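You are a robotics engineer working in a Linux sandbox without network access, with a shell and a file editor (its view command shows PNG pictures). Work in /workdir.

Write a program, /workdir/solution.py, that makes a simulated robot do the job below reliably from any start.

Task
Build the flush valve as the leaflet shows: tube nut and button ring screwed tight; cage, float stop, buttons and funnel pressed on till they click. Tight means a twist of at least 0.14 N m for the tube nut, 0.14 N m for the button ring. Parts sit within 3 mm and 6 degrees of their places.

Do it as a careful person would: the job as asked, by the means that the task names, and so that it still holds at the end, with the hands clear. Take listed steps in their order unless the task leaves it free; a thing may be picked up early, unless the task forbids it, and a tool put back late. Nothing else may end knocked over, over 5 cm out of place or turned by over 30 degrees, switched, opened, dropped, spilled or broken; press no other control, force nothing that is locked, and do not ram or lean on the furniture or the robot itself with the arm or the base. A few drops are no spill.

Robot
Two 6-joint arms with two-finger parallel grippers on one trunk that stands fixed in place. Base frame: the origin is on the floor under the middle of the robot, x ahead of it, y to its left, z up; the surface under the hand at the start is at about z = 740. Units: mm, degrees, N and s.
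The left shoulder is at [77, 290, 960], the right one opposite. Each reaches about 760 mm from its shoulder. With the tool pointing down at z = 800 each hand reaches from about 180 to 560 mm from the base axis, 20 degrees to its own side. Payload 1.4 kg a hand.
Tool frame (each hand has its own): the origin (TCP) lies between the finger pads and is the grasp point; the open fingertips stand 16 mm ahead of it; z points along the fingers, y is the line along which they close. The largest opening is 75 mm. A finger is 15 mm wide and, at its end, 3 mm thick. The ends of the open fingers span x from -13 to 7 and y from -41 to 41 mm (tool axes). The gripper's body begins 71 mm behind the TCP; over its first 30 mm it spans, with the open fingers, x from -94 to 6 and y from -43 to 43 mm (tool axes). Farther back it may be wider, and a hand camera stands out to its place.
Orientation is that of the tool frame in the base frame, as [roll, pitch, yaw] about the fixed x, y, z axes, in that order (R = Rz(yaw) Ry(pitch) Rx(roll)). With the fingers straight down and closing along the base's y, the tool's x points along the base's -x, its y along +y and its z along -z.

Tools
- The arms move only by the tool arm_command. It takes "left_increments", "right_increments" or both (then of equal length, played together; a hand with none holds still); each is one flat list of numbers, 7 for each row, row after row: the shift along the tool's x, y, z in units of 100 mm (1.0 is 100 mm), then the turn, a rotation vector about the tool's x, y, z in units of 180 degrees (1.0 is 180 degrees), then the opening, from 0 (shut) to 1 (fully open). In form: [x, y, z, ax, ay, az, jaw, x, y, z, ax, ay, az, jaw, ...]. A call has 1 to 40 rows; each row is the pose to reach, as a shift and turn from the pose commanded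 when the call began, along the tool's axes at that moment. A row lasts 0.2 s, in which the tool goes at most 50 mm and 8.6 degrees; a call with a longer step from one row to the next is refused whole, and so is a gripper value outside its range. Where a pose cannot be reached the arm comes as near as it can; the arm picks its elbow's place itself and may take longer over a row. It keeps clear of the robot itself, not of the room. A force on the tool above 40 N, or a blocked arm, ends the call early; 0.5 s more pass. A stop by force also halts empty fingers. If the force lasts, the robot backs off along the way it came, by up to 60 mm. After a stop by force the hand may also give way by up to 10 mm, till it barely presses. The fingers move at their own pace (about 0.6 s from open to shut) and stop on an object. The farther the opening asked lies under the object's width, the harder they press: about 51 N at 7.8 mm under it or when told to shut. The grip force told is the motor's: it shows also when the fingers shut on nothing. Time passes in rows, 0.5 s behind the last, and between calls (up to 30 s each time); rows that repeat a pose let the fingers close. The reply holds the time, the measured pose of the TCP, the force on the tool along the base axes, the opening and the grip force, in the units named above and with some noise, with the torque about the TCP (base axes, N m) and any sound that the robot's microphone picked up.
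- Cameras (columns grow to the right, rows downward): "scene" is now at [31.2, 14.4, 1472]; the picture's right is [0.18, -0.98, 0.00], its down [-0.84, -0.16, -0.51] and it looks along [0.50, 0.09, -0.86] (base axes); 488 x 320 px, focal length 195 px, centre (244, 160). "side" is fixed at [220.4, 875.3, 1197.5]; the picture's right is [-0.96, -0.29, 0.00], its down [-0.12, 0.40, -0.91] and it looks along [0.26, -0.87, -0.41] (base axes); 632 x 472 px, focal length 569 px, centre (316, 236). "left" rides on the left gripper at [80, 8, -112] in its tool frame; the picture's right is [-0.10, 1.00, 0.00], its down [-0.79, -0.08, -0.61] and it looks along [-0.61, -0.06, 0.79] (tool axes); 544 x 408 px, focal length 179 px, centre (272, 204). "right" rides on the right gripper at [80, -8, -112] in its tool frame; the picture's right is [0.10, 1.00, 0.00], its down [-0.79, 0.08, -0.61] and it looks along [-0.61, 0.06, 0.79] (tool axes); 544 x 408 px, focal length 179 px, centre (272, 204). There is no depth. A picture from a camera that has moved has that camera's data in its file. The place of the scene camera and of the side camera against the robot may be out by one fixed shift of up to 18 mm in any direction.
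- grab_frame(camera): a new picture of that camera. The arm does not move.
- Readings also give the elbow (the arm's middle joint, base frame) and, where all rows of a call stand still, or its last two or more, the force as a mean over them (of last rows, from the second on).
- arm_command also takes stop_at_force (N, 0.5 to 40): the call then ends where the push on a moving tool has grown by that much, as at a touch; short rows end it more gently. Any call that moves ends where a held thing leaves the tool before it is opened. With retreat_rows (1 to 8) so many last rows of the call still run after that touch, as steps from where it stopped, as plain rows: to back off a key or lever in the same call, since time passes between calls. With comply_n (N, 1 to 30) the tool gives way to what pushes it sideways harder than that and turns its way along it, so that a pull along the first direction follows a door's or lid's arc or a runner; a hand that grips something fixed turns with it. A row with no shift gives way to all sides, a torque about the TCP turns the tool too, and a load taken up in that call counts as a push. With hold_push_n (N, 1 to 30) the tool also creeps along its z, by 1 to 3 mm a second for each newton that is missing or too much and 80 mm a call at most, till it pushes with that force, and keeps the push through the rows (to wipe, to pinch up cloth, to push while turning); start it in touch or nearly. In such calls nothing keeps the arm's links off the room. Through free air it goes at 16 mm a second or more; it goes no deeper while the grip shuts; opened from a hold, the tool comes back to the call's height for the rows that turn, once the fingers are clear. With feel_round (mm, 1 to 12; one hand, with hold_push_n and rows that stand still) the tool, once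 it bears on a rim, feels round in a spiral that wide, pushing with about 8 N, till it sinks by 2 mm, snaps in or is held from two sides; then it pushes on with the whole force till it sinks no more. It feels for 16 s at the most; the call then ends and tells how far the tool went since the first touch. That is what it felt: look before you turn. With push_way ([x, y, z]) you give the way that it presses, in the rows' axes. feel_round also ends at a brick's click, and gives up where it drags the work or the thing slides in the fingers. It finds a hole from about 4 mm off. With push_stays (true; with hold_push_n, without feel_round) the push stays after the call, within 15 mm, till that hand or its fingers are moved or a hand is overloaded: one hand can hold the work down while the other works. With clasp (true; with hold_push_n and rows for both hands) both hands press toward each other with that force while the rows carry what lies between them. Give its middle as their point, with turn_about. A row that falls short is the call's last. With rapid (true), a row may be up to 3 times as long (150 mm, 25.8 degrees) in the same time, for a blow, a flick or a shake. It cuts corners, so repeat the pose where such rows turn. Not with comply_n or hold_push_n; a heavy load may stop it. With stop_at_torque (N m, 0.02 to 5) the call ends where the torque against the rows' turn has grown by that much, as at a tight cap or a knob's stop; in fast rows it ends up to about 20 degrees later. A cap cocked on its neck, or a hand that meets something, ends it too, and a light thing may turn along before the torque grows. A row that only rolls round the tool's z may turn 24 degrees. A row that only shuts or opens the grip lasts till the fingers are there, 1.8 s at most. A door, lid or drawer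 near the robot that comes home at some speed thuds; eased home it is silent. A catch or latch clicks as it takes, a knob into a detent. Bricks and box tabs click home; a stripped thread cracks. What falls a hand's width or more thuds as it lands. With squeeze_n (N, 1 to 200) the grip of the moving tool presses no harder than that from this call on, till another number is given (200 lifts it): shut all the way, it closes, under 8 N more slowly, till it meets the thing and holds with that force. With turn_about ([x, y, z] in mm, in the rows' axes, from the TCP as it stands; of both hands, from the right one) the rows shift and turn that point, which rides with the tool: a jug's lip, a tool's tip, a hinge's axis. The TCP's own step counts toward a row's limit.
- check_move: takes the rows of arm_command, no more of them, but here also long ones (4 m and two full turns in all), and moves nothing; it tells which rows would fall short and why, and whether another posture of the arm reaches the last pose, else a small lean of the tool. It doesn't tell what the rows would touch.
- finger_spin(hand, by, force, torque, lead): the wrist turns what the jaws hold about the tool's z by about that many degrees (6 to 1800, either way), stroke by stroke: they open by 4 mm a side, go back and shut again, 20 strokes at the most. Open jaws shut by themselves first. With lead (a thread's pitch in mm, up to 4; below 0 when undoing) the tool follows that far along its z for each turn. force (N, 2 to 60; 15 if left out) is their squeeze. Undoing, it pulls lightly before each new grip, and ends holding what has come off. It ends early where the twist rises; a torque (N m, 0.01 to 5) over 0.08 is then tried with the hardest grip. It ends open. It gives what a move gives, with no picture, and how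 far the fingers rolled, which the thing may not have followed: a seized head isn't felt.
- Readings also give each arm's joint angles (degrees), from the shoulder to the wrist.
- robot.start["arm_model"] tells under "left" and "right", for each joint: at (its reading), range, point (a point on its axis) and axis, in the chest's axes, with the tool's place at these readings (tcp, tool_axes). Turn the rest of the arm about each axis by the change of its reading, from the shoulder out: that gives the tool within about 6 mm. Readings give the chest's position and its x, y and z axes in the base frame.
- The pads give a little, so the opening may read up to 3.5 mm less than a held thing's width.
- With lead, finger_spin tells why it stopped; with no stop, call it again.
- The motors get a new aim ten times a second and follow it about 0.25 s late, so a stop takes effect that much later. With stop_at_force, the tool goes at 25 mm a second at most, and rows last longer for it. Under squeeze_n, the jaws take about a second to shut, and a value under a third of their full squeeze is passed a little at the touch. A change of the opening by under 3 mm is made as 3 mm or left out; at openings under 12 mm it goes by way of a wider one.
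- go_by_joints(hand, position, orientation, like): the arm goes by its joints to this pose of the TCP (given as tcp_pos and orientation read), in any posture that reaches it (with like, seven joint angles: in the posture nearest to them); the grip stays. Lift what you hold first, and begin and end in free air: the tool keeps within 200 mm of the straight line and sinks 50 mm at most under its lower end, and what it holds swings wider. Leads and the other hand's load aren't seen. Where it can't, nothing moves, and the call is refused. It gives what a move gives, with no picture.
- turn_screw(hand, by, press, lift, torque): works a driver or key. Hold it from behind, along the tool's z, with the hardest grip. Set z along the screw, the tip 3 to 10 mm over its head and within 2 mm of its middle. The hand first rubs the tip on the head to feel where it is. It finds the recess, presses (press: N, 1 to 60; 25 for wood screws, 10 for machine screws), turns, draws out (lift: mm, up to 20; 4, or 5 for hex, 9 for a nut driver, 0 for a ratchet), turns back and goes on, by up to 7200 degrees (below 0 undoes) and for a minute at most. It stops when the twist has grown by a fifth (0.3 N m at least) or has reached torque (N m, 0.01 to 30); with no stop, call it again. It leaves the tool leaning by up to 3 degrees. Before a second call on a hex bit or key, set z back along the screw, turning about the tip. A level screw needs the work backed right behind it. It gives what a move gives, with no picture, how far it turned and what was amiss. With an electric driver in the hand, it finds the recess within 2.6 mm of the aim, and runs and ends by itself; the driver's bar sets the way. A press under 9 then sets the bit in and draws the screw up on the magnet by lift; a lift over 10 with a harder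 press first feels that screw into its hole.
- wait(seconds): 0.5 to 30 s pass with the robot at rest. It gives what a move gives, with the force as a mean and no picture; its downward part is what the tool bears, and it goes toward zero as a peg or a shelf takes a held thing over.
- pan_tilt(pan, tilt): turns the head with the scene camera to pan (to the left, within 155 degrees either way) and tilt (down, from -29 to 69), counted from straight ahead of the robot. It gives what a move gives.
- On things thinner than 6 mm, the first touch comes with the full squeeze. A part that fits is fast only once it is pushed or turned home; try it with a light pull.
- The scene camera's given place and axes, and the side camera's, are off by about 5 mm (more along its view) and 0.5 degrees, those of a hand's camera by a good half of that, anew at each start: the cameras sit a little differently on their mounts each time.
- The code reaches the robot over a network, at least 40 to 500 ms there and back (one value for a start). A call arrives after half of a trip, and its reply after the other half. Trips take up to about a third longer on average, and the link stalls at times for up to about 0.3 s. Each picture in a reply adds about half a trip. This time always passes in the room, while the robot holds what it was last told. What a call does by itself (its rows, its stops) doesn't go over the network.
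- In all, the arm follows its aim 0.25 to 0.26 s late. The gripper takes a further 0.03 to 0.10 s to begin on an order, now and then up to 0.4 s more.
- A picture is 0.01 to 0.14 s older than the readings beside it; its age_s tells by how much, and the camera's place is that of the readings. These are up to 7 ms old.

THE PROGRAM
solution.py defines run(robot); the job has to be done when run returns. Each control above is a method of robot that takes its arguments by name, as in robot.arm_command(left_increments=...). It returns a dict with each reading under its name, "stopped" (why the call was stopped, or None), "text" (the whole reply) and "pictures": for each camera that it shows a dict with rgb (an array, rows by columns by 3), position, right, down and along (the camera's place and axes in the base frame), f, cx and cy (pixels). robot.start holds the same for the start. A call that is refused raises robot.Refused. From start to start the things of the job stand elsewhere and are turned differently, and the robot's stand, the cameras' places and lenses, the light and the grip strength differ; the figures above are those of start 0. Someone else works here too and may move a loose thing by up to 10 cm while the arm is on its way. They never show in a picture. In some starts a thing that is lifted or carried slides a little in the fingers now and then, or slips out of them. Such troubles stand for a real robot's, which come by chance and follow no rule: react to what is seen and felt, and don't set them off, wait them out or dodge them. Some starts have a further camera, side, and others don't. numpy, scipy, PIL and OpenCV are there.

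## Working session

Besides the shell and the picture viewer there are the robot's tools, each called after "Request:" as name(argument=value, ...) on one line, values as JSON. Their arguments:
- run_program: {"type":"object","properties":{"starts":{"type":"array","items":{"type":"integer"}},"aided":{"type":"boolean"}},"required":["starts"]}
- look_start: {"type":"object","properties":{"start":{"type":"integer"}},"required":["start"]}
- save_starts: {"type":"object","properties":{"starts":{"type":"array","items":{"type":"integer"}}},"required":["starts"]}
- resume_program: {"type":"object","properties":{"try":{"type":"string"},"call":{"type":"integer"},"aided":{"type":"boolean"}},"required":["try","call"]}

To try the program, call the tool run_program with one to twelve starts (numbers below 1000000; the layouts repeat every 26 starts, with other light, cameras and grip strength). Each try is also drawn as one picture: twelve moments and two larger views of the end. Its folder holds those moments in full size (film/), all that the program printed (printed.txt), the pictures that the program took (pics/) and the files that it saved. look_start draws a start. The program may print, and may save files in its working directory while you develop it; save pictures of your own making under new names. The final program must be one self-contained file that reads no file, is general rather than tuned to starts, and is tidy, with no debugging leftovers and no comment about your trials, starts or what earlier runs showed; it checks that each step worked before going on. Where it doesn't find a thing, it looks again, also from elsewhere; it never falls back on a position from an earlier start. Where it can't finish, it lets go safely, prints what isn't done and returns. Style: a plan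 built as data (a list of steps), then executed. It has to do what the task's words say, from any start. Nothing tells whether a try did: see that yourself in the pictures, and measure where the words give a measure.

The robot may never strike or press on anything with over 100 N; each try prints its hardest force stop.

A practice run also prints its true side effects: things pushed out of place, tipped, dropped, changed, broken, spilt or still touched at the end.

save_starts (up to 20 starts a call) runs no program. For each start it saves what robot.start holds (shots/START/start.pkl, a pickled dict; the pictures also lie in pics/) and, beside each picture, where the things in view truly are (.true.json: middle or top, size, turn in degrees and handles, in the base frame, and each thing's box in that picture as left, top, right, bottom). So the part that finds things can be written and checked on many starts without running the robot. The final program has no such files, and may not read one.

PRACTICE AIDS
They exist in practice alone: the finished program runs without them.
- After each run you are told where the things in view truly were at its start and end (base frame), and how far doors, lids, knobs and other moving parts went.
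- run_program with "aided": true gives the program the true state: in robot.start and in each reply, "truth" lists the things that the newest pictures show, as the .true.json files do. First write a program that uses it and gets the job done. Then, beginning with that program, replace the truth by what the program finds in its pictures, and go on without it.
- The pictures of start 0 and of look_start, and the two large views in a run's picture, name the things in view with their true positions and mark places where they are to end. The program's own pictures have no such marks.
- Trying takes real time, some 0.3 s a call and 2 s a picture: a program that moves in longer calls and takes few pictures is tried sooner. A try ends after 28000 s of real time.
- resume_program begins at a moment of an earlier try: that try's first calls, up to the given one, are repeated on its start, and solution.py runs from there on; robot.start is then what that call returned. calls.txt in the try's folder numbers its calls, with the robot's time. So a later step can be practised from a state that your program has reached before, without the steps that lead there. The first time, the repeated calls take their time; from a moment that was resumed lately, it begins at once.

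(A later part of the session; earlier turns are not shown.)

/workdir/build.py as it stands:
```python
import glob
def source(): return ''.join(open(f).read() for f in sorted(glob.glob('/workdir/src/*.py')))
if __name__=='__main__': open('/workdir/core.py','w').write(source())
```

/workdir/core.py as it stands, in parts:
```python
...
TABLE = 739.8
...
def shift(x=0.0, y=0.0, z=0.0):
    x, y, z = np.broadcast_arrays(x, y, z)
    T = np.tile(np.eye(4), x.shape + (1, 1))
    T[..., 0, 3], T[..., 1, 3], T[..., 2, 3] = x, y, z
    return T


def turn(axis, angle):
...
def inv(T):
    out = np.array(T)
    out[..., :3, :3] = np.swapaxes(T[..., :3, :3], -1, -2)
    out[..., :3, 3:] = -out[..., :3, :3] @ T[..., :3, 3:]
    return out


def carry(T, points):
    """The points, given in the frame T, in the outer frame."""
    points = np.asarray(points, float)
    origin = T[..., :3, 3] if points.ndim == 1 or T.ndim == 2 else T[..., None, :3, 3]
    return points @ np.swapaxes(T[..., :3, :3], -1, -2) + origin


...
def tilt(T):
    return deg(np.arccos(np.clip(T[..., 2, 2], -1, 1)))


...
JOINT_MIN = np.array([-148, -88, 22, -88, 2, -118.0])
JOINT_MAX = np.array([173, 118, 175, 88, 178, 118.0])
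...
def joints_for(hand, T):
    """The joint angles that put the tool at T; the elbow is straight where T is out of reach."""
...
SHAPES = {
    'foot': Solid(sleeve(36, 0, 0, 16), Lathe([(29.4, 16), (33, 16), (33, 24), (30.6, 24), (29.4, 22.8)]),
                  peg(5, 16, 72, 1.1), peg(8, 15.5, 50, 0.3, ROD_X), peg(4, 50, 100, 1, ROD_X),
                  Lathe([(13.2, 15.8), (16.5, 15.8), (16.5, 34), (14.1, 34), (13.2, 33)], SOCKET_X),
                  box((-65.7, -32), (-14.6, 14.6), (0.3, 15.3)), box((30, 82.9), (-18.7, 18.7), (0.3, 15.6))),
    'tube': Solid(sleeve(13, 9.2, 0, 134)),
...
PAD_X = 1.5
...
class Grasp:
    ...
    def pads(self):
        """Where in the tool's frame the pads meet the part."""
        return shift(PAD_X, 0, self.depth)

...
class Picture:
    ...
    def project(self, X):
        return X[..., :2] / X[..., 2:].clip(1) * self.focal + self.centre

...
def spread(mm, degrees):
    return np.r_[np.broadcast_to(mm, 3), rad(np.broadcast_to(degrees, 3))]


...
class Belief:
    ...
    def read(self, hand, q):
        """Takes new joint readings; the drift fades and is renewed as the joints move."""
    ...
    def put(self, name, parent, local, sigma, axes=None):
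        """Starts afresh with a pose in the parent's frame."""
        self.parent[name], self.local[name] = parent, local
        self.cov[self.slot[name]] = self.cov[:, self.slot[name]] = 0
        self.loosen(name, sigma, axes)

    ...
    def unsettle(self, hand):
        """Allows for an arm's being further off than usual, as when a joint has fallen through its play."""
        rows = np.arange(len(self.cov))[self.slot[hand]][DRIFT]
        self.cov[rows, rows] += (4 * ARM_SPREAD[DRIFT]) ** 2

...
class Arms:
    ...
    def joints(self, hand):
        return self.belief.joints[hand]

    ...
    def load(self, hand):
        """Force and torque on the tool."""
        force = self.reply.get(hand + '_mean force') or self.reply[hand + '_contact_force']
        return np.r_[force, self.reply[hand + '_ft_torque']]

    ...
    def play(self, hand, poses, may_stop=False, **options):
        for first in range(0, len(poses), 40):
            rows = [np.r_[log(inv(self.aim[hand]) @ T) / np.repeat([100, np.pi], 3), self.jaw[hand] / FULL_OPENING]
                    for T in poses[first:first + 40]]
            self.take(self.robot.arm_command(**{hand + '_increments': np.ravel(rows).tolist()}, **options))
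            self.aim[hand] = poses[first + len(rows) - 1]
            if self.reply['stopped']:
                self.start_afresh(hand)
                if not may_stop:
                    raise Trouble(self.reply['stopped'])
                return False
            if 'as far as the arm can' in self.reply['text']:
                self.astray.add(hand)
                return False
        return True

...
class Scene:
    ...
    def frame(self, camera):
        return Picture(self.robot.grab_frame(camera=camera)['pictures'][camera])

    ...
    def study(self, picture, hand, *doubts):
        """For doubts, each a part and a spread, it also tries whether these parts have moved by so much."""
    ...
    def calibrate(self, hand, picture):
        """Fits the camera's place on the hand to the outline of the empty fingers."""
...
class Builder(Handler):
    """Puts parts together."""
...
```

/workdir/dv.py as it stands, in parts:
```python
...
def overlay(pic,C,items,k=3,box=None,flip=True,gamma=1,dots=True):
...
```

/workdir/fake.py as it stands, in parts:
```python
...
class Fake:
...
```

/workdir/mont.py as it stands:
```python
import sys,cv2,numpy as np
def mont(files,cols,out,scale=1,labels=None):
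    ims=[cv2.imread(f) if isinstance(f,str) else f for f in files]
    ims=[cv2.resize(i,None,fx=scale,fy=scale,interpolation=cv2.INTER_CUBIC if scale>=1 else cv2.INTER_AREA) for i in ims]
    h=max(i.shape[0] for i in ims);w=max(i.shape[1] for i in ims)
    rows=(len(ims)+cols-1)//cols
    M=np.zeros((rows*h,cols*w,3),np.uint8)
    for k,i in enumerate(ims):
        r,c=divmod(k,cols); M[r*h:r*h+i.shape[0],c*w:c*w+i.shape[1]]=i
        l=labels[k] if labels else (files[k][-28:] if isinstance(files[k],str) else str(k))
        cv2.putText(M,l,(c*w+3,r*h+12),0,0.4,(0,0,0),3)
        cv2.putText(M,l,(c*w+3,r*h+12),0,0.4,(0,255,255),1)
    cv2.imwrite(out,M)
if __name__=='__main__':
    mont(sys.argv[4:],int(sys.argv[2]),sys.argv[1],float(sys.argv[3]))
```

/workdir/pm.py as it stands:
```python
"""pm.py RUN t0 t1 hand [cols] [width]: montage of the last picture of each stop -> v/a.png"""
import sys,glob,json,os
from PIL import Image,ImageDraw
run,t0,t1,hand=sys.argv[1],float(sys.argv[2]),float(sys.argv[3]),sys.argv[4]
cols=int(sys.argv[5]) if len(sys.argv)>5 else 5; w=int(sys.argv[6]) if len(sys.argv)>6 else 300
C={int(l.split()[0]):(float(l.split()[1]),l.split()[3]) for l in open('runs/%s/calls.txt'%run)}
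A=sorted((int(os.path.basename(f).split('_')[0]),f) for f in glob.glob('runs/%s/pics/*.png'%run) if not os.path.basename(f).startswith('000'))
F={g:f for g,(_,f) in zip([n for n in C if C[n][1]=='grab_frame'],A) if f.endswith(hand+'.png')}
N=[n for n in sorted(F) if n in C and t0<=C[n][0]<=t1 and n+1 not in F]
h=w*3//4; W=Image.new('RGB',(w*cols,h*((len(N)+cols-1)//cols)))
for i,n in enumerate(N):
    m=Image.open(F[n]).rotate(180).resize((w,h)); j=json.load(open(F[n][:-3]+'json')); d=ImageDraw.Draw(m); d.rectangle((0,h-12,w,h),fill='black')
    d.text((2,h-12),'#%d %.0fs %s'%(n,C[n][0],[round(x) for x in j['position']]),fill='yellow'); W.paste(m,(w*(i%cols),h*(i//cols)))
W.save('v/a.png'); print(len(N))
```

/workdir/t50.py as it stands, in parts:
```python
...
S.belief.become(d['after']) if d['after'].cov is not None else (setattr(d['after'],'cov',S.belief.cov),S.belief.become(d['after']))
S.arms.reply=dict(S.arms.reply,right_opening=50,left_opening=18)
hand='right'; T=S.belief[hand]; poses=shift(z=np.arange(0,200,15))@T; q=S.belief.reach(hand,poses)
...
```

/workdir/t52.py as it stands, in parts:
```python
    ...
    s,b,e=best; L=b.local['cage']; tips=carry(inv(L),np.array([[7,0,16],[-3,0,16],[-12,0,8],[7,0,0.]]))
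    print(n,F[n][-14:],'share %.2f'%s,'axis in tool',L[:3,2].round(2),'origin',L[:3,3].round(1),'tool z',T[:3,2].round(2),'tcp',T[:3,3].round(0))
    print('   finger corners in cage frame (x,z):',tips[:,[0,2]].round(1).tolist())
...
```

View /workdir/runs/047_start172/film.png

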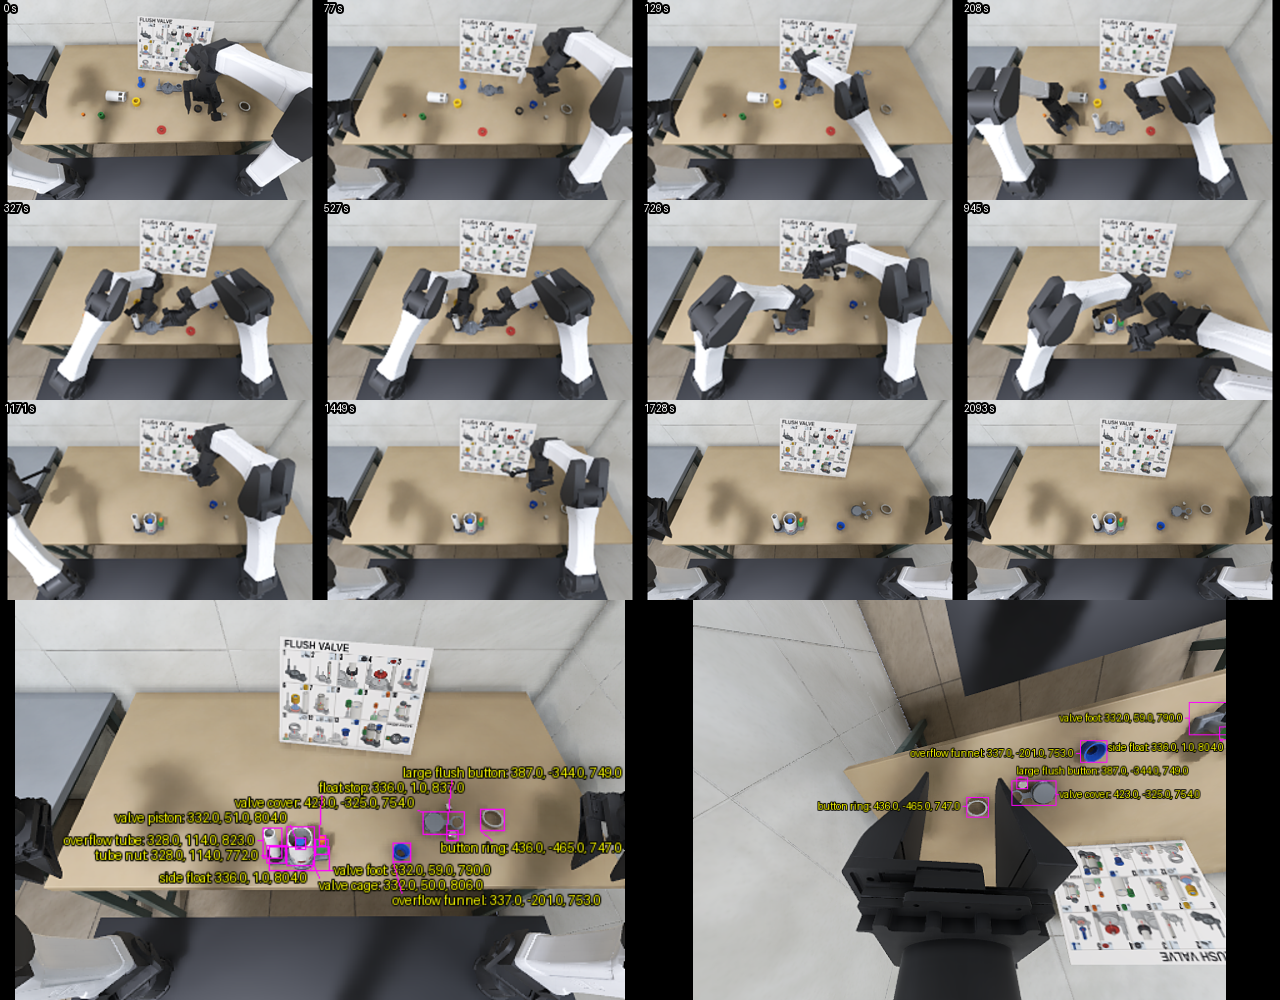

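```bash
cd /workdir && python3 pm.py 047_start172 1000 1400 right 6 210 && cp v/a.png v/c172.png
```

```text
50
```

View /workdir/v/c172.png

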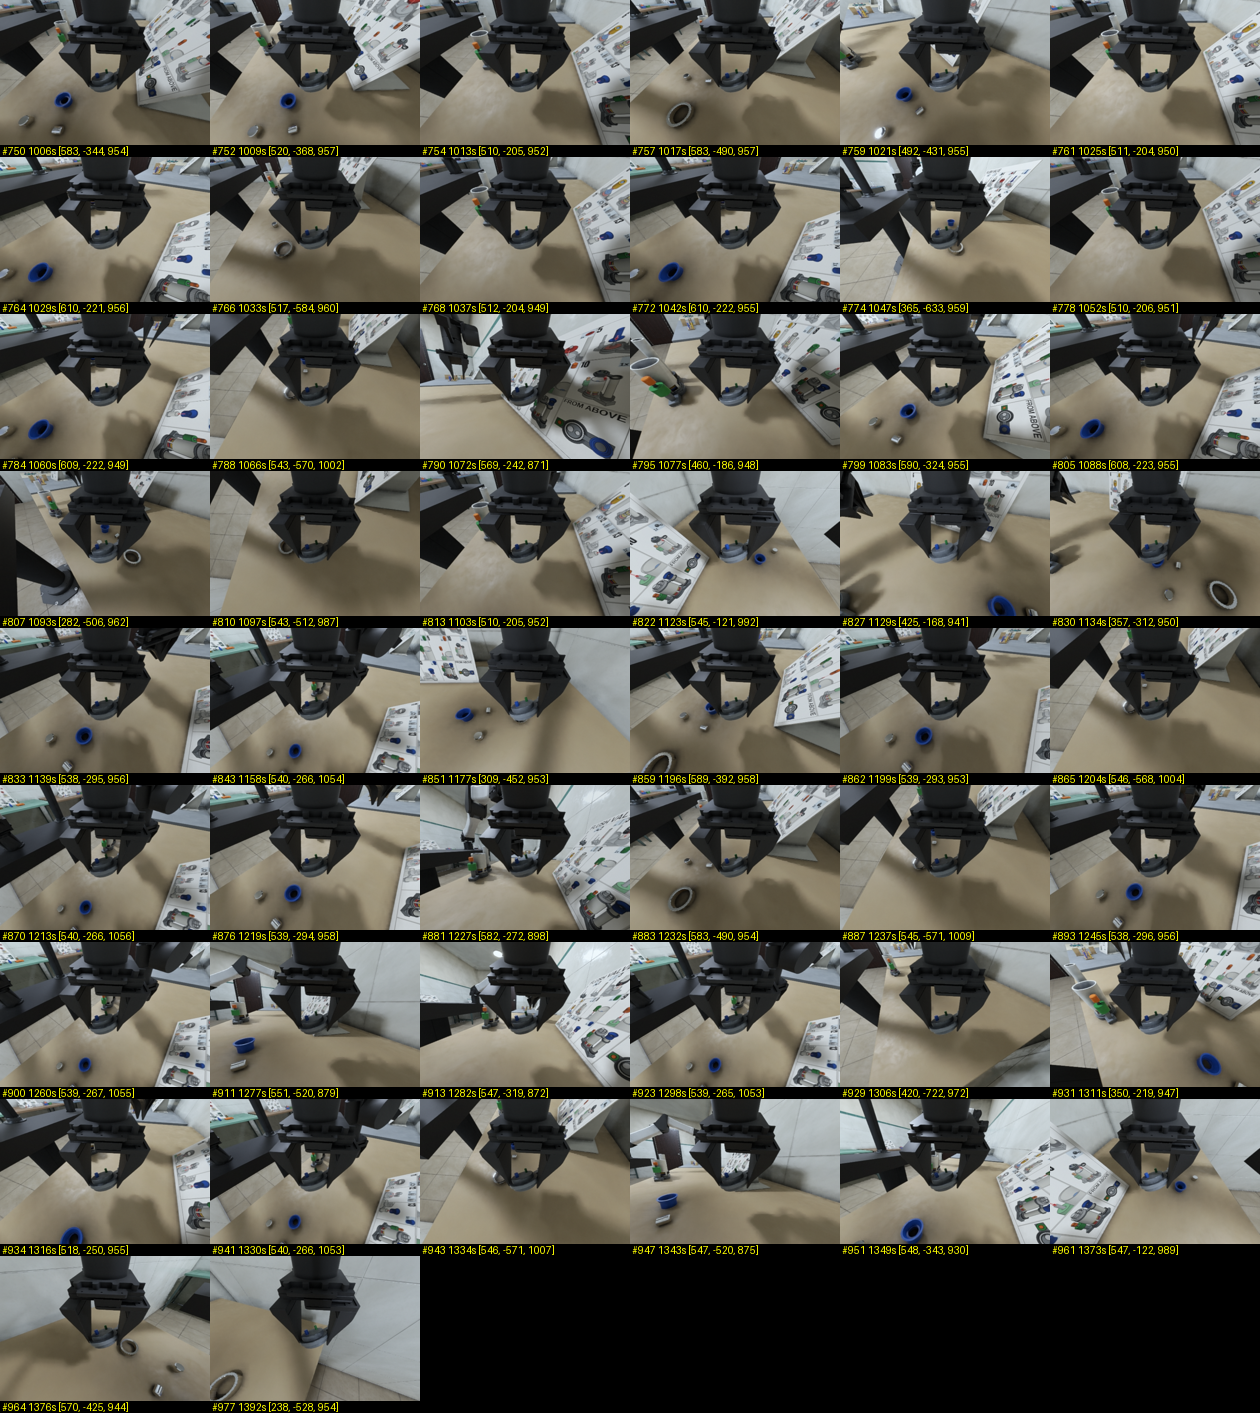

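```bash
cd /workdir && awk '$2>=965 && $2<=1012' runs/047_start172/calls.txt | tr '\n' ';' | sed 's/ s / /g; s/arm_command/A/g; s/grab_frame/g/g'; echo; python3 pm.py 047_start172 972 1007 right 3 420 && cp v/a.png v/c172b.png; grep -n "'cover'" core.py | head -20; grep -n "^GRIPS" -A22 core.py; grep -n "def grip" -A32 core.py | sed -n '/def grip(self/,$p'
```

```text
719 969.5 A;720 973.4 A;721 979.7 A;722 979.9 g;723 980.1 g;724 981.6 A;725 983.1 A;726 983.3 g;727 983.5 g;728 984.9 A;729 985.0 g;730 985.2 g;731 985.5 g;732 985.7 g;733 987.2 A;734 987.4 g;735 987.6 g;736 987.9 g;737 989.8 A;738 990.0 g;739 990.2 g;740 992.0 A;741 992.2 g;742 993.8 g;743 997.9 A;744 998.0 g;745 998.2 g;746 998.5 g;747 998.8 g;748 1005.6 A;749 1005.8 g;750 1006.1 g;751 1008.7 A;752 1008.9 g;
8
448:    'cover': Solid(Lathe([(0, 0), (24.3, 0), (25.2, 1), (25.2, 7.8), (28.9, 7.8), (28.9, 13.7), (21.9, 13.7),
457:          'cage': 'white', 'side float': 'green', 'float stop': 'orange', 'cover': 'grey', 'button ring': 'chrome',
460:KEYED = ('foot', 'cover')         # all other parts are round
469:         'float stop': [(10, 15.8, 10), (9, 15.8, 13)], 'cover': [(18.5, 43.8, 12.5), (10.5, 57.8, 9, False)],
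1192:            self.belief.put(name, 'cover', np.eye(4), np.zeros(6))
1409:        solids.update(MARKS if 'cover' in solids else {})
1420:            return [v for n, v in parts.items() if n != ('cover' if name in MARKS else name)] + fingers + other
2311:        if fit.part == 'cover':
2331:        points = np.array([[0, 0, 0]] + [[SOCKET_X, 0, 8]] * (fit.part == 'cover'))
2371:        if {'tube', 'cover'} & {fit.part, fit.base} and self.belief.parent.get('tube') == 'foot':
2373:            if self.belief.parent.get('cover') == 'cage':
2374:                self.belief.loosen('cover', spread(0.03, [0, 0, 1.7 * degrees]))
2696:    Fit('cover', 'cage', (0, 92), ((34, 1.4), (8, 2))),
2697:    Fit('button ring', 'cover', (0, 14), ((8, 0.8),), 'screw'),
2698:    Fit('small button', 'cover', (GREEN_X, 22), ((9, 1.5),), 'click'),
2699:    Fit('large button', 'cover', (BLUE_X, 22), ((9, 1.5),), 'click'),
466:GRIPS = {'foot': [(50, 10, 4)], 'tube': [(108, 26, 7), (40, 26, 10, False)], 'nut': [(9.5, 41.8, 9)],
467-         'seal': [(10, 19, 11.5)], 'piston': [(50, 22, 7)], 'ring float': [(19, 43.8, 7)],
468-         'cage': [(82, 57.8, 4), (45, 57.8, 10, False)], 'side float': [(17, 29.6, 7)],
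469-         'float stop': [(10, 15.8, 10), (9, 15.8, 13)], 'cover': [(18.5, 43.8, 12.5), (10.5, 57.8, 9, False)],
470-         'button ring': [(9.5, 55.8, 10)], 'large button': [(13, 20.8, 11.5)], 'small button': [(12.5, 14.8, 13)],
471-         'funnel': [(25, 41.8, 7)]}
472-UPSIDE_DOWN_GRIPS = {'nut': (5.5, 41.8, 9), 'seal': (1.9, 47.8, 9), 'piston': (2, 44, 7), 'float stop': (7, 15.8, 10),
473-                     'large button': (7, 20.8, 10), 'small button': (7, 14.8, 10), 'funnel': (7, 32.8, 9)}
474-LEANS, HEADINGS = np.arange(-180, 180, 5.0), np.arange(-180, 180, 15.0)
475-PAD_X = 1.5
476-
477-
478-@dataclass(frozen=True)
479-class Grasp:
480-    lean: float
481-    height: float
482-    width: float
483-    depth: float
484-    mounts: bool = True
485-    x: float = 0.0
486-
487-    def tool(self, heading):
488-        """The tool's pose in the part's frame; leaning fingers sit higher, so that their corners reach no lower."""
1156:    def grip(self, hand, opening, squeeze=200):
1157-        self.jaw[hand] = float(np.clip(opening, 0, FULL_OPENING))
1158-        if not self.play(hand, [self.aim[hand]], may_stop=True, squeeze_n=squeeze):
1159-            self.play(hand, [self.aim[hand]], may_stop=True)
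1160-
1161-    def steady_load(self, hand, count):
1162-        """The mean of so many readings of force and torque."""
1163-        loads = [self.load(hand)]
1164-        for _ in range(count - 1):
1165-            self.take(self.robot.wait(seconds=0.5))
1166-            loads.append(self.load(hand))
1167-        return np.mean(loads, axis=0)
1168-
1169-
1170-# ---------------------------------------------------------------- the scene
1171-
1172-def best_first(merit):
1173-    order = np.argsort(-merit, axis=None)
1174-    return order[np.isfinite(merit.flat[order])]
1175-
1176-
1177-class Scene:
1178-    """What stands where, and the moves and views that this leaves free."""
1179-
1180-    def __init__(self, robot):
1181-        self.robot = robot
1182-        self.belief = Belief([*SHAPES, *MARKS, 'left camera', 'right camera', 'head'])
1183-        self.arms = Arms(robot, self.belief)
1184-        self.fixtures, self.table, self.leaflet, self.site = [], None, None, None
1185-        self.held = {}          # hand: the part that it grips, and the grasp
1186-        self.random = np.random.default_rng(0)
1187-        self.mounts = {hand: inv(self.arms.read_pose(hand)) @ Picture(robot.start['pictures'][hand]).stated
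1188-                       for hand in SIDE}
```

View /workdir/v/c172b.png

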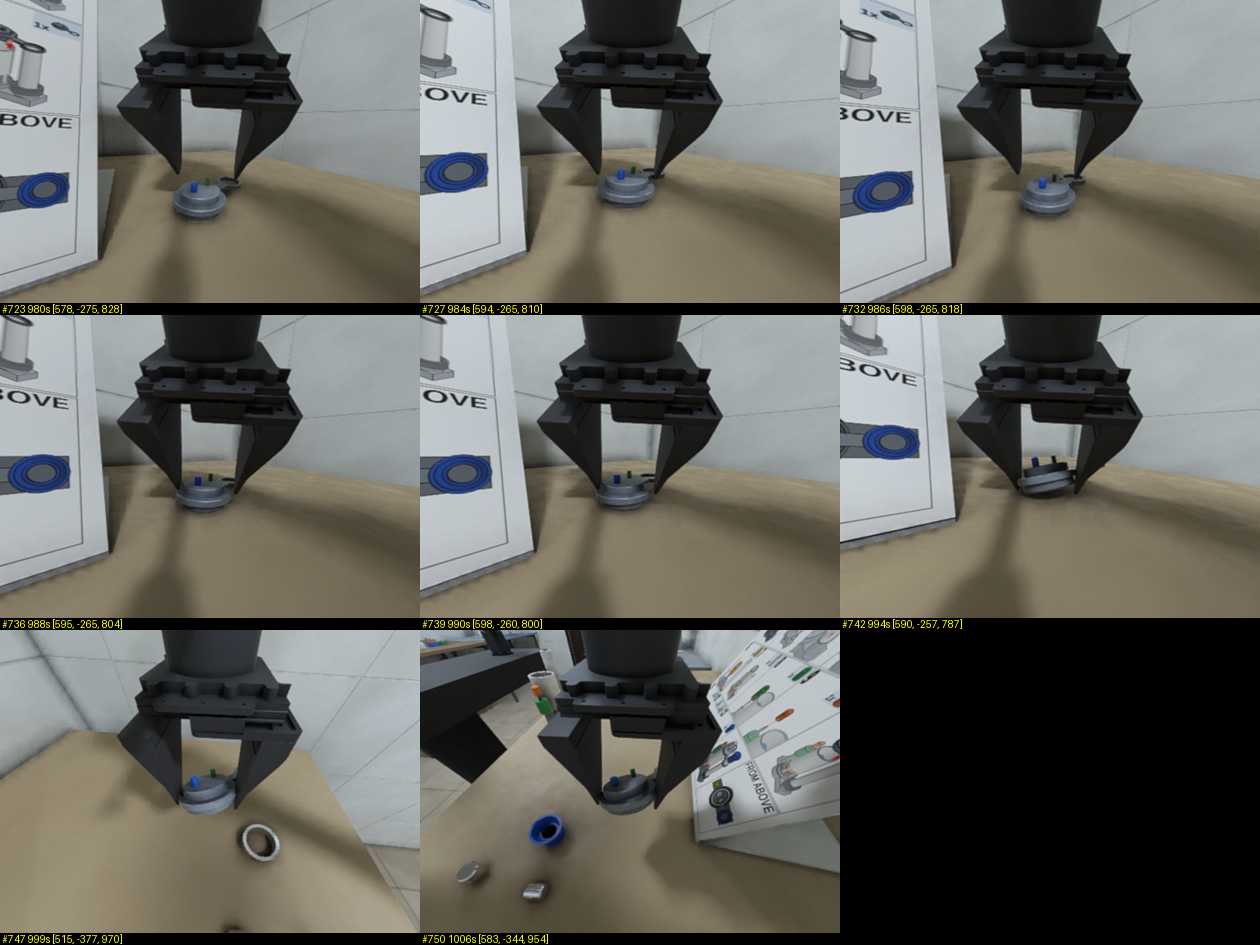

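```bash
cd /workdir && sed -n '/^class Arms/,/def steady_load/p' core.py && grep -n "^def lifted" -A5 core.py && sed -n '/    def above(self/,/    def busy/p' core.py && sed -n 446,452p core.py && grep -n "^FINGER" -A3 core.py
```

```text
class Arms:
    """Sends rows, keeps track of the commanded poses and hands the readings to the belief."""

    def __init__(self, robot, belief):
        self.robot, self.belief, self.reply = robot, belief, robot.start
        self.aim = {hand: self.read_pose(hand) for hand in SIDE}
        self.jaw = {hand: min(self.opening(hand), FULL_OPENING) for hand in SIDE}
        self.sense = {hand: np.zeros(6) for hand in SIDE}      # the way that each joint has last turned
        self.bias = {hand: np.zeros(6) for hand in SIDE}       # command less reading, apart from friction and load
        self.trust = dict.fromkeys(SIDE, 1.0)                  # how much the last move's outcome tells of the bias
        self.loaded = dict.fromkeys(SIDE, False)
        self.astray = set()                                    # hands whose commanded pose is only roughly known
        self.heard = ''
        self.take(robot.start)

    def read_pose(self, hand):
        R = Rotation.from_euler('xyz', self.reply[hand + '_orientation'], degrees=True)
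        return pose(R.as_matrix(), self.reply[hand + '_tcp_pos'])

    def joints(self, hand):
        return self.belief.joints[hand]

    def opening(self, hand):
        return self.reply[hand + '_opening']

    def squeeze(self, hand):
        return self.reply[hand + '_gripper_force']

    def load(self, hand):
        """Force and torque on the tool."""
        force = self.reply.get(hand + '_mean force') or self.reply[hand + '_contact_force']
        return np.r_[force, self.reply[hand + '_ft_torque']]

    def take(self, reply):
        self.reply = reply
        self.heard += ''.join(line for line in reply['text'].splitlines() if line.startswith('heard'))
        for hand in SIDE:
            self.belief.read(hand, joints_for(hand, self.read_pose(hand)))

    def send(self, hand, joints, hold=1, **options):
        """Commands a list of joint angles, row by row; tells whether the arm was let run to the end."""
        poses = [self.aim[hand]]
        for T in links(hand, np.clip(joints, JOINT_MIN - 3, JOINT_MAX + 0.5))[-1]:
            x = log(inv(poses[-1]) @ T)
            count = int(max(norm(x[:3]) / 48, deg(norm(x[3:])) / 8.3)) + 1
            poses += list(between(poses[-1], T, np.arange(1, count + 1) / count))
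        return self.play(hand, poses[1:] + poses[-1:] * hold, **options)

    def play(self, hand, poses, may_stop=False, **options):
        for first in range(0, len(poses), 40):
            rows = [np.r_[log(inv(self.aim[hand]) @ T) / np.repeat([100, np.pi], 3), self.jaw[hand] / FULL_OPENING]
                    for T in poses[first:first + 40]]
            self.take(self.robot.arm_command(**{hand + '_increments': np.ravel(rows).tolist()}, **options))
            self.aim[hand] = poses[first + len(rows) - 1]
            if self.reply['stopped']:
                self.start_afresh(hand)
                if not may_stop:
                    raise Trouble(self.reply['stopped'])
                return False
            if 'as far as the arm can' in self.reply['text']:
                self.astray.add(hand)
                return False
        return True

    def start_afresh(self, hand):
        """Takes the pose that is read for the one that is commanded."""
        self.aim[hand], self.loaded[hand], self.trust[hand] = self.read_pose(hand), False, 1.0
        self.bias[hand], self.sense[hand] = np.zeros((2, 6))
        self.astray.discard(hand)

    def commanded(self, hand):
        return joints_for(hand, self.aim[hand])

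    def lead(self, hand, q):
        """The commands that take the joints through the readings q against their friction."""
        if hand in self.astray and not self.loaded[hand]:
            self.start_afresh(hand)
        sense, now, rows = np.zeros(6), self.joints(hand), []
        if not self.loaded[hand]:
            shown = (self.commanded(hand) - now - FRICTION * self.sense[hand]).clip(-5, 5)
            self.bias[hand] += self.trust[hand] * (shown - self.bias[hand])
        self.trust[hand] = 0.4 + 0.6 * np.tanh(abs(q[-1] - now).max() / 6)
        for goal in q:
            sense, now = sense + (np.sign(goal - now) - sense) * (1 - np.exp(-abs(goal - now) / (0.6 * FRICTION))), goal
            rows.append(goal + self.bias[hand] + FRICTION * sense)
        self.sense[hand] = sense
        return np.array(rows)

    def sweep(self, hand, stations):
        """Moves by the joints through free air."""
        if hand in self.astray:
            self.start_afresh(hand)
        self.sense[hand] = np.tanh(stations[-1] - ([self.joints(hand)] + stations)[-2])
        stations = [self.commanded(hand), *stations[:-1], stations[-1] + FRICTION * self.sense[hand]]
        rows = [a + (b - a) * at / 40 for a, b in zip(stations, stations[1:])
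                for at in ease(links(hand, np.linspace(a, b, 41))[-1], 42, 7.5)]
        self.loaded[hand], self.trust[hand] = False, 1.0
        if not self.send(hand, rows, may_stop=True):
            raise NoWay(self.reply['stopped'] or 'the %s hand falls short on its way' % hand)

    def pushing(self, hand, q, point, force):
        """The commands with which a point of the tool pushes down with a force, where at q it would just touch."""
        points, axes, T = joint_screws(hand, q)
        return q - force * COMPLIANCE * np.cross(axes, carry(T, point)[..., None, :] - points)[..., 2] / 1000

    def follow(self, hand, path, mm=12.0, degrees=7.0, hold=1, touch=False, **options):
        """Takes the true tool along a dense list of poses.

        touch tells that the move may end against something, so that the next one begins by taking the load off.
        """
        at, q = ease(path, mm, degrees), self.belief.reach(hand, path)
        rows = self.lead(hand, np.stack([np.interp(at, np.arange(len(path)), column) for column in q.T], 1))
        self.loaded[hand] = touch
        return self.send(hand, rows, hold, **options)

    def line(self, hand, T, **options):
        """Takes the true tool straight to T."""
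        return self.follow(hand, between(self.belief[hand], T, np.linspace(0, 1, 9)), **options)

    def bear(self, hand, q, point, forces, hold=2, **options):
        """Pushes down with these forces in turn."""
        self.loaded[hand] = True
        return self.send(hand, self.pushing(hand, q, point, np.reshape(forces, (-1, 1))), hold, **options)

    def grip(self, hand, opening, squeeze=200):
        self.jaw[hand] = float(np.clip(opening, 0, FULL_OPENING))
        if not self.play(hand, [self.aim[hand]], may_stop=True, squeeze_n=squeeze):
            self.play(hand, [self.aim[hand]], may_stop=True)

    def steady_load(self, hand, count):
100:def lifted(T, mm):
101-    """The tool moved upward, square to the line along which its fingers close."""
102-    up = unit([0, 0, 1] - T[..., 2:3, 1] * T[..., :3, 1])
103-    return shift(*np.moveaxis(mm * up, -1, 0)) @ T
104-
105-
    def above(self, hand, T):
        """The lowest pose straight over T at which the hand has room to swing, open and shut, or else the roomiest."""
        poses = shift(z=np.arange(0, 200, 15)) @ T
        q = self.belief.reach(hand, poses)
        gaps = self.room(hand, q, self.standing(), arm=self.other_arm(hand))
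        passable = np.logical_and.accumulate((joint_margin(q) > 2) & (gaps > min(gaps[0] - 1.5, gaps[0] / 2)))
        if not self.busy(hand):
            gaps = np.minimum(gaps, clearance(MITTEN, poses, self.standing()) + 8)
        return poses[np.where(passable, gaps.clip(None, 14), -np.inf).argmax()]

    def travel(self, hand, T, opening=None, alone=False):
        """Takes the hand to T through free air; unless it goes alone, the other hand gets out of its way if need be."""
        arms, belief = self.arms, self.belief
        first = self.above(hand, belief[hand])
        if first[2, 3] > belief[hand][2, 3] + 1:
            arms.line(hand, first, mm=25, hold=0)
        if opening:
            if clearance(MITTEN, belief[hand][None], self.standing())[0] < 0:
                self.park(hand)
            arms.grip(hand, opening)
        last = self.above(hand, T)
        way = self.route(hand, belief.reach(hand, last))
        if way is None and not (alone or self.busy(OTHER[hand]) or self.parked(OTHER[hand])):
            self.travel(OTHER[hand], PARK[OTHER[hand]], alone=True)
            way = self.route(hand, belief.reach(hand, last))
        if way is None:
            raise NoWay('no free way for the %s hand' % hand)
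        arms.sweep(hand, way)
        if last[2, 3] > T[2, 3] + 1:
            arms.line(hand, T, mm=20)

    def busy(self, hand):
    'side float': Solid(sleeve(14.8, 4.4, 0, 28)),
    'float stop': Solid(knob(7.9, 17.1, 4.2)),
    'cover': Solid(Lathe([(0, 0), (24.3, 0), (25.2, 1), (25.2, 7.8), (28.9, 7.8), (28.9, 13.7), (21.9, 13.7),
                          (21.9, 21.8), (0, 21.8)]),
                   sleeve(18, 14.4, 7.9, 13.7, SOCKET_X), box((27, 48), (-7, 7), (8, 13.6)), *STEMS.values()),
    'button ring': Solid(sleeve(27.9, 22.6, 0, 15)),
    'large button': Solid(knob(10.4, 19, 3.7)),
351:FINGER = (((7.3, 16, 2.4), (-2, 16, 2.4), (-13, 6, 4.3), (-30, -12.8, 7.8), (7, -12.8, 7.8)),
352-          ((7, -12.8, 7.8), (-30, -12.8, 7.8), (-66, -47, 22), (7, -47, 22)))
353-
354-
```

```bash
cd /workdir && sed -n '/^class Belief/,/^class Arms/p' core.py
```

```text
class Belief:
    """An iterated Kalman filter over both arms' errors and a tree of poses: cameras, parts and their parents."""

    def __init__(self, names):
        self.slot, size = {}, 0
        for name in (*SIDE, *names):
            width = len(ARM_SPREAD) if name in SIDE else 6
            self.slot[name], size = slice(size, size + width), size + width
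        self.cov = np.zeros((size, size))
        self.errors, self.joints, self.local, self.parent = {}, {}, {}, {}
        for hand in SIDE:
            self.errors[hand] = ARM_USUAL
            self.cov[self.slot[hand], self.slot[hand]] = np.diag(ARM_SPREAD ** 2)

    def __contains__(self, name):
        return name in self.local

    def read(self, hand, q):
        """Takes new joint readings; the drift fades and is renewed as the joints move."""
        moved = abs(q - self.joints.get(hand, q))
        self.joints[hand] = q
        keep = np.exp(-(moved.sum() / 300 + 0.15 * np.tanh(moved.max() / 2) ** 2))
        rows = np.arange(len(self.cov))[self.slot[hand]][DRIFT]
        self.errors[hand] = np.array(self.errors[hand])
        self.errors[hand][DRIFT] *= keep
        self.cov[rows] *= keep
        self.cov[:, rows] *= keep
        self.cov[rows, rows] += (1 - keep ** 2) * ARM_SPREAD[DRIFT] ** 2

    def base(self, hand):
        return shift(*shoulder(hand)) @ exp(self.errors[hand][BASE]) @ shift(*-shoulder(hand))

    def bend(self, hand, q):
        e = self.errors[hand]
        return e[OFFSET] + e[DRIFT] + e[GIVE] * weight_levers(*joint_screws(hand, q))

    def tool(self, hand, q):
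        """Where the tool truly is at these readings."""
        return self.base(hand) @ links(hand, q + self.bend(hand, q))[-1]

    def reach(self, hand, T):
        """The readings at which the tool truly is at T."""
        q = joints_for(hand, inv(self.base(hand)) @ T)
        return q - self.bend(hand, q - self.errors[hand][OFFSET])

    def frame(self, name):
        """A pose in the base frame, and how its small moves in its own axes hang on the state."""
        if name in SIDE:
            q = self.joints[name]
            points, axes, T = joint_screws(name, q + self.bend(name, q))
            turns = adjoint(inv(T)) @ rad(np.c_[np.cross(points, axes), axes].T)
            J = np.zeros((6, len(self.cov)))
            J[:, self.slot[name]] = np.c_[turns, turns, turns * weight_levers(points, axes, T),
                                          adjoint(inv(T) @ shift(*shoulder(name))) @ own_axes(self.base(name))]
            return self.base(name) @ T, J
        if name is None:
            return np.eye(4), np.zeros((6, len(self.cov)))
        T, J = self.frame(self.parent[name])
        J = adjoint(inv(self.local[name])) @ J
        J[:, self.slot[name]] += own_axes(self.local[name])
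        return T @ self.local[name], J

    def __getitem__(self, name):
        if name in SIDE:
            return self.tool(name, self.joints[name])
        return np.eye(4) if name is None else self[self.parent[name]] @ self.local[name]

    def relative(self, seen_from, name):
        """The pose of name in the frame of an earlier frame() result, with its Jacobian."""
        (C, JC), (T, J) = seen_from, self.frame(name)
        return inv(C) @ T, J - adjoint(inv(T) @ C) @ JC

    def put(self, name, parent, local, sigma, axes=None):
        """Starts afresh with a pose in the parent's frame."""
        self.parent[name], self.local[name] = parent, local
        self.cov[self.slot[name]] = self.cov[:, self.slot[name]] = 0
        self.loosen(name, sigma, axes)

    def loosen(self, name, sigma, axes=None):
        """Allows for an unseen move, given along the axes of a frame that is told in the parent's (default: these)."""
        A = np.eye(6) if axes is None else adjoint(shift(*-self.local[name][:3, 3]) @ axes)
        self.cov[self.slot[name], self.slot[name]] += A * sigma ** 2 @ A.T

    def unsettle(self, hand):
        """Allows for an arm's being further off than usual, as when a joint has fallen through its play."""
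        rows = np.arange(len(self.cov))[self.slot[hand]][DRIFT]
        self.cov[rows, rows] += (4 * ARM_SPREAD[DRIFT]) ** 2

    def attach(self, name, parent):
        """Hangs a pose on another parent without changing what is known."""
        local, J = self.relative(self.frame(parent), name)
        J = own_axes(local).T @ J
        self.cov[self.slot[name]] = J @ self.cov
        self.cov[:, self.slot[name]] = self.cov @ J.T
        self.parent[name], self.local[name] = parent, local

    def pin(self, name, misfit, sigma):
        """Takes in that misfit(pose in the parent's frame) is zero within sigma."""
        local, sigma = self.local[name], np.asarray(sigma, float)
        H = np.zeros((len(sigma), len(self.cov)))
        H[:, self.slot[name]] = np.transpose([misfit(nudged(local, 1e-4 * e)) - misfit(local)
                                              for e in np.eye(6)]) / 1e-4
        self.become(self.updated(H / sigma[:, None], -misfit(local) / sigma)[0])

    def become(self, other):
        vars(self).update(vars(other))

    def forget(self, name):
        del self.local[name], self.parent[name]
        self.cov[self.slot[name]] = self.cov[:, self.slot[name]] = 0

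    def copy(self):
        twin = copy(self)
        for key in ('cov', 'errors', 'joints', 'local', 'parent'):
            setattr(twin, key, getattr(self, key).copy())
        return twin

    def updated(self, H, z):
        """The belief after measurements z = H dx + unit noise, and the step dx to it."""
        PH = self.cov @ H.T
        K = np.linalg.solve(H @ PH + np.eye(len(z)), PH.T).T
        dx, new = K @ z, self.copy()
        new.cov = self.cov - K @ PH.T
        new.cov = (new.cov + new.cov.T) / 2
        new.errors = {hand: e + dx[self.slot[hand]] for hand, e in self.errors.items()}
        new.local = {name: nudged(T, dx[self.slot[name]]) for name, T in self.local.items()}
        return new, dx


def edge_evidence(picture, M, give, edges, targets, weight, scale):
    """Boils the matched edges of one solid down to six rows of unit noise; edges may all seem a little out or aside."""
    miss = ((targets - picture.project(carry(M, edges.points))) * edges.normals).sum(1)
    J = picture.gain(M, edges.points, edges.normals)
    J = np.c_[J, 0.25 * edges.outline, 0.12 * edges.normals, give * J[:, [0, 0, 1, 1]] * edges.points[:, [0, 1, 0, 1]]]
    weight = weight / (1 + (miss / scale) ** 2)
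    weight = weight / (1 + weight.sum() / 80) / 0.35 ** 2
    A, b = J.T * weight @ J, J.T * weight @ miss
    nuisance = A[:6, 6:] @ np.linalg.inv(A[6:, 6:] + np.eye(7))
    power, axes = np.linalg.eigh(A[:6, :6] - nuisance @ A[6:, :6])
    root = np.sqrt(power.clip(1e-6))
    return root[:, None] * axes.T, axes.T @ (b[:6] - nuisance @ b[6:]) / root


def peaks(scores, count):
    """The highest local maxima of a map of shifts, as pairs of score and shift."""
    y, x = np.nonzero(scores >= cv2.dilate(scores, np.ones((5, 5), np.uint8)))
    return [(scores[y[k], x[k]], np.array([x[k], y[k]]) - len(scores) // 2) for k in np.argsort(-scores[y, x])[:count]]


def consistent_shifts(candidates, cov):
    """The likeliest choice among candidates (index, gain, shift), given the joint covariance of all shifts."""
    best, best_total = {}, 0
    for seed in sorted(candidates, key=lambda c: -c[1])[:6]:
        mean, C, chosen, total, left = np.zeros(len(cov)), cov, {}, 0, [seed]
        while left:
            rated = []
            for k, gain, offset in left:
                at = slice(2 * k, 2 * k + 2)
                miss = offset - mean[at]
                surprise = miss @ np.linalg.solve(C[at, at], miss)
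                rated.append((gain - surprise / 2 if surprise < 20 else -1, k, at, miss, offset))
            gain, k, at, miss, offset = max(rated, key=lambda r: r[0])
            if gain <= 0:
                break
            K = C[:, at] @ np.linalg.inv(C[at, at])
            mean, C, chosen[k], total = mean + K @ miss, C - K @ C[at], offset, total + gain
            left = [c for c in candidates if c[0] not in chosen]
        if total > best_total:
            best, best_total = chosen, total
    return best


def align(prior, picture, camera, solids, screens):
    """Fits the belief to the edges of the solids (name: solid and colour); screens(belief, name) may hide them.

    Returns the new belief and, for each solid in view, its edges and how well the picture bears them out.
    """
    def edges_of(belief, names):
        C = belief[camera]
        found = {name: picture.edges(C, solids[name][0], belief[name], screens(belief, name)) for name in names}
        return {name: edges for name, edges in found.items() if edges and edges.size > 5}

    in_view, eye = edges_of(prior, solids), prior.frame(camera)
    names, rows, slack, candidates = list(in_view), [], [], []
    for k, (name, edges) in enumerate(in_view.items()):
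        M, J = prior.relative(eye, name)
        rows.append(picture.gain(M, np.tile(edges.points.mean(0), (2, 1)), np.eye(2)) @ J)
        slack += [1.2 + 0.015 * edges.size] * 2
        reach = int(min(3.5 * np.sqrt(np.diag(rows[k] @ prior.cov @ rows[k].T).max()) + 4, 60))
        candidates += [(k, 25 * (score - 0.2), offset)
                       for score, offset in peaks(picture.scores(edges, solids[name][1], reach), 4) if score > 0.2]
    chosen = {}
    if candidates:
        H, slack = np.vstack(rows), np.array(slack)
        chosen = consistent_shifts(candidates, H @ prior.cov @ H.T + np.diag(slack ** 2))
    rating = {name: (edges, 0.0) for name, edges in in_view.items()}
    while chosen:
        pick = np.ravel([(2 * k, 2 * k + 1) for k in chosen])
        belief, dx = prior.updated(H[pick] / slack[pick, None], np.ravel(list(chosen.values())) / slack[pick])
        doubt = belief.cov
        for shrink in (1.0, 0.5, 0.0):
            matched, eye = {}, belief.frame(camera)
            for name, edges in edges_of(belief, [names[k] for k in chosen]).items():
                M, J = belief.relative(eye, name)
                G = picture.gain(M, edges.points, edges.normals)
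                sigma = np.hypot(0.8, shrink * np.sqrt((G @ (J @ doubt @ J.T) * G).sum(1)))
                offset, strength = picture.match(edges, sigma)
                weight = edges.weight / edges.length.clip(2) * strength / (strength + 15)
                weight *= 0.4 if solids[name][1] == 'chrome' else 1
                matched[name] = edges, edges.pixels + offset[:, None] * edges.normals, weight, 0.6 * sigma
            for _ in range(2 * bool(matched)):
                eye, blocks = belief.frame(camera), []
                for name, evidence in matched.items():
                    M, J = belief.relative(eye, name)
                    A, z = edge_evidence(picture, M, solids[name][0].give, *evidence)
                    blocks.append(np.c_[A @ J, z + A @ J @ dx])
                blocks = np.vstack(blocks)
                belief, dx = prior.updated(blocks[:, :-1], blocks[:, -1])
        for name, edges in edges_of(belief, matched).items():
            rating[name] = edges, picture.agreement(edges, solids[name][1])
        good = {k: offset for k, offset in chosen.items() if rating[names[k]][1] > FAIR}
        if len(good) == len(chosen):
            return belief, rating
        chosen = good
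    return prior, rating


def mean_share(ratings):
    """How well a picture bears out several solids together."""
    return np.average([share for _, share in ratings],
                      weights=[edges.weight.sum() for edges, _ in ratings]) if ratings else 0


# ---------------------------------------------------------------- moving the arms

COMPLIANCE = np.array([0.8, 0.82, 0.82, 2.9, 6.3, 6.3])      # degrees per N m
FRICTION = np.array([0.13, 0.4, 0.27, 0.3, 0.17, 0.19])      # degrees by which a joint trails its command
FULL_OPENING = 75.0


class Trouble(Exception):
    """A step went wrong in a way that another attempt may mend."""


class NoWay(Trouble):
    """No free path leads to where a hand should go."""


def ease(path, mm, degrees):
    """Where along a dense list of poses the rows fall (as fractional indices), starting and ending at half pace."""
    step = inv(path[:-1]) @ path[1:]
    angle = deg(np.arccos(((np.trace(step, axis1=1, axis2=2) - 2) / 2).clip(-1, 1)))
    length = np.r_[0, np.maximum(norm(step[:, :3, 3], axis=1) / mm, angle / degrees).cumsum()]
    pace = np.r_[0.5, np.ones(max(int(np.ceil(length[-1] - 1)), 0)), 0.5] if length[-1] > 0.5 else np.ones(1)
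    return np.interp(pace.cumsum() / pace.sum() * length[-1], length, np.arange(len(path)))


class Arms:
```

```bash
cd /workdir && cat > t65.py <<'E'
"""172: the hand's true pose against the cover in each picture of the failed approach"""
from dv import *
import json,os
from PIL import Image
from fake import Fake
run='047_start172'
C={int(l.split()[0]):(float(l.split()[1]),l.split()[3]) for l in open('runs/%s/calls.txt'%run)}
A=sorted((int(os.path.basename(f).split('_')[0]),f) for f in glob.glob('runs/%s/pics/*.png'%run) if not os.path.basename(f).startswith('000'))
F={g:f for g,(_,f) in zip([n for n in C if C[n][1]=='grab_frame'],A)}
def pic(f): return Picture({**json.load(open(f[:-3]+'json')),'rgb':np.array(Image.open(f).convert('RGB'))})
S=Builder(Fake(16)); B=S.belief; h='right'
true=shift(695,-396,755)@turn('z',-77)@shift(*-SHAPES['cover'].middle); true[2,3]=TABLE
B.put('cover',None,true,spread([.5,.5,.05],[.05,.05,.5]))
S.arms.reply={**S.arms.reply,'right_opening':56}
ims=[]
for n in (722,723,726,727,729,732,734,736,738,739,741,742):
    p=pic(F[n]); R=p.stated@inv(S.mounts[h]); B.read(h,joints_for(h,R))
    if n==722:
        for _ in range(2): S.calibrate(h,p)
    B.unsettle(h)
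    r=S.study(p,h)
    T=B[h]; pads=carry(inv(B['cover'])@T,[PAD_X,0,12.5]); W=T[:3,3]
    print(n,'share %.2f'%r['cover'][1],'read',R[:3,3].round(1),'true',W.round(1),'pads in cover',pads.round(1),'tilt %.1f'%tilt(T),'q',B.joints[h].round(1))
    if n in(723,727,732,736,739,742):
        c=p.project(carry(inv(B[h+' camera']),B['cover'][:3,3])[None])[0]
        ims.append(overlay(p,B[h+' camera'],[(SHAPES['cover'],B['cover'])],k=3,box=(c[0]-70,c[1]-50,c[0]+70,c[1]+60),gamma=.7)[:330,:420])
cv2.imwrite('v/a.png',np.vstack([np.hstack(ims[:3]),np.hstack(ims[3:])]))
print(JOINT_MIN,JOINT_MAX)
E
python3 t65.py; grep -n "^ARM_SPREAD\|^ARM_USUAL\|^OFFSET" -A2 core.py
```

```text
722 share 0.73 read [ 680.6 -361.8  803.1] true [ 677.9 -367.8  793. ] pads in cover [ 1.2 -6.6 42.7] tilt 139.7 q [ -0.3  71.8  38.2  35.9 118.9  33.5]
723 share 0.75 read [ 680.6 -361.8  803.1] true [ 677.9 -367.9  793.1] pads in cover [ 1.2 -6.6 42.8] tilt 140.0 q [ -0.3  71.8  38.2  35.9 118.9  33.5]
726 share 0.67 read [ 690.9 -359.2  786.8] true [ 685.2 -365.7  776.8] pads in cover [ 0.9  0.7 26.6] tilt 138.9 q [  0.2  79.   27.6  39.6 120.9  38.4]
727 share 0.68 read [ 691.  -359.2  786.8] true [ 685.2 -365.7  776.8] pads in cover [ 1.   0.8 26.6] tilt 138.8 q [  0.2  79.1  27.5  39.7 120.9  38.4]
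729 share 0.64 read [ 692.7 -359.1  792.4] true [ 680.4 -364.7  774.9] pads in cover [-1.2 -3.9 24.6] tilt 140.1 q [  0.1  79.7  24.9  41.5 120.5  38.8]
732 share 0.72 read [ 694.7 -358.9  795.5] true [ 685.8 -364.2  786.3] pads in cover [-0.5  1.8 36. ] tilt 139.2 q [  0.2  79.7  24.4  41.4 120.6  38.8]
734 share 0.53 read [ 693.3 -359.   779.7] true [ 679.9 -366.6  767.8] pads in cover [ 0.4 -4.8 17.3] tilt 140.8 q [  0.2  82.   23.1  41.3 120.5  38.9]
736 share 0.60 read [ 692.2 -358.7  779.9] true [ 678.8 -364.8  770.2] pads in cover [-1.5 -5.5 19.8] tilt 140.5 q [  0.2  81.3  24.2  40.9 120.5  38.6]
738 share 0.58 read [ 690.3 -357.6  775.7] true [ 678.6 -365.8  767.3] pads in cover [-0.7 -5.9 16.9] tilt 141.0 q [  0.4  82.4  22.8  42.4 121.7  41.8]
739 share 0.54 read [ 690.4 -357.6  775.9] true [ 679.2 -366.3  767. ] pads in cover [-0.1 -5.4 16.6] tilt 141.2 q [  0.4  82.4  22.7  42.4 121.7  41.8]
741 share 0.32 read [ 682.3 -355.2  761.1] true [ 671.2 -363.7  752.5] pads in cover [ -4.3 -13.1   1.9] tilt 141.7 q [  1.   84.3  21.8  43.8 122.9  41.1]
742 share 0.30 read [ 682.3 -355.2  761.2] true [ 671.2 -363.7  752.5] pads in cover [ -4.3 -13.1   1.9] tilt 141.7 q [  1.   84.2  21.9  43.7 122.9  41.1]
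[-148.  -88.   22.  -88.    2. -118.] [173. 118. 175.  88. 178. 118.]
754:OFFSET, DRIFT, GIVE, BASE = (slice(6 * k, 6 * k + 6) for k in range(4))
755:ARM_SPREAD = np.r_[1.2, 1.2, 1.2, 4, 4, 4, 0.15, 0.2, 0.2, 0.3, 0.3, 0.3, 0, 0.3, 0.3, 0.6, 0.6, 0.6, spread(10, 0.6)]
756:ARM_USUAL = np.r_[np.zeros(12), 0, 0.05, 0.05, 0.4, 0.5, 0, spread(0, [0, -0.7, 0])]
757-HAND_MASS_CENTRE = np.array([-44, 0, -110.0])
758-FAIR = 0.35       # the share of its edges that a picture must bear out for a solid to count as seen
```

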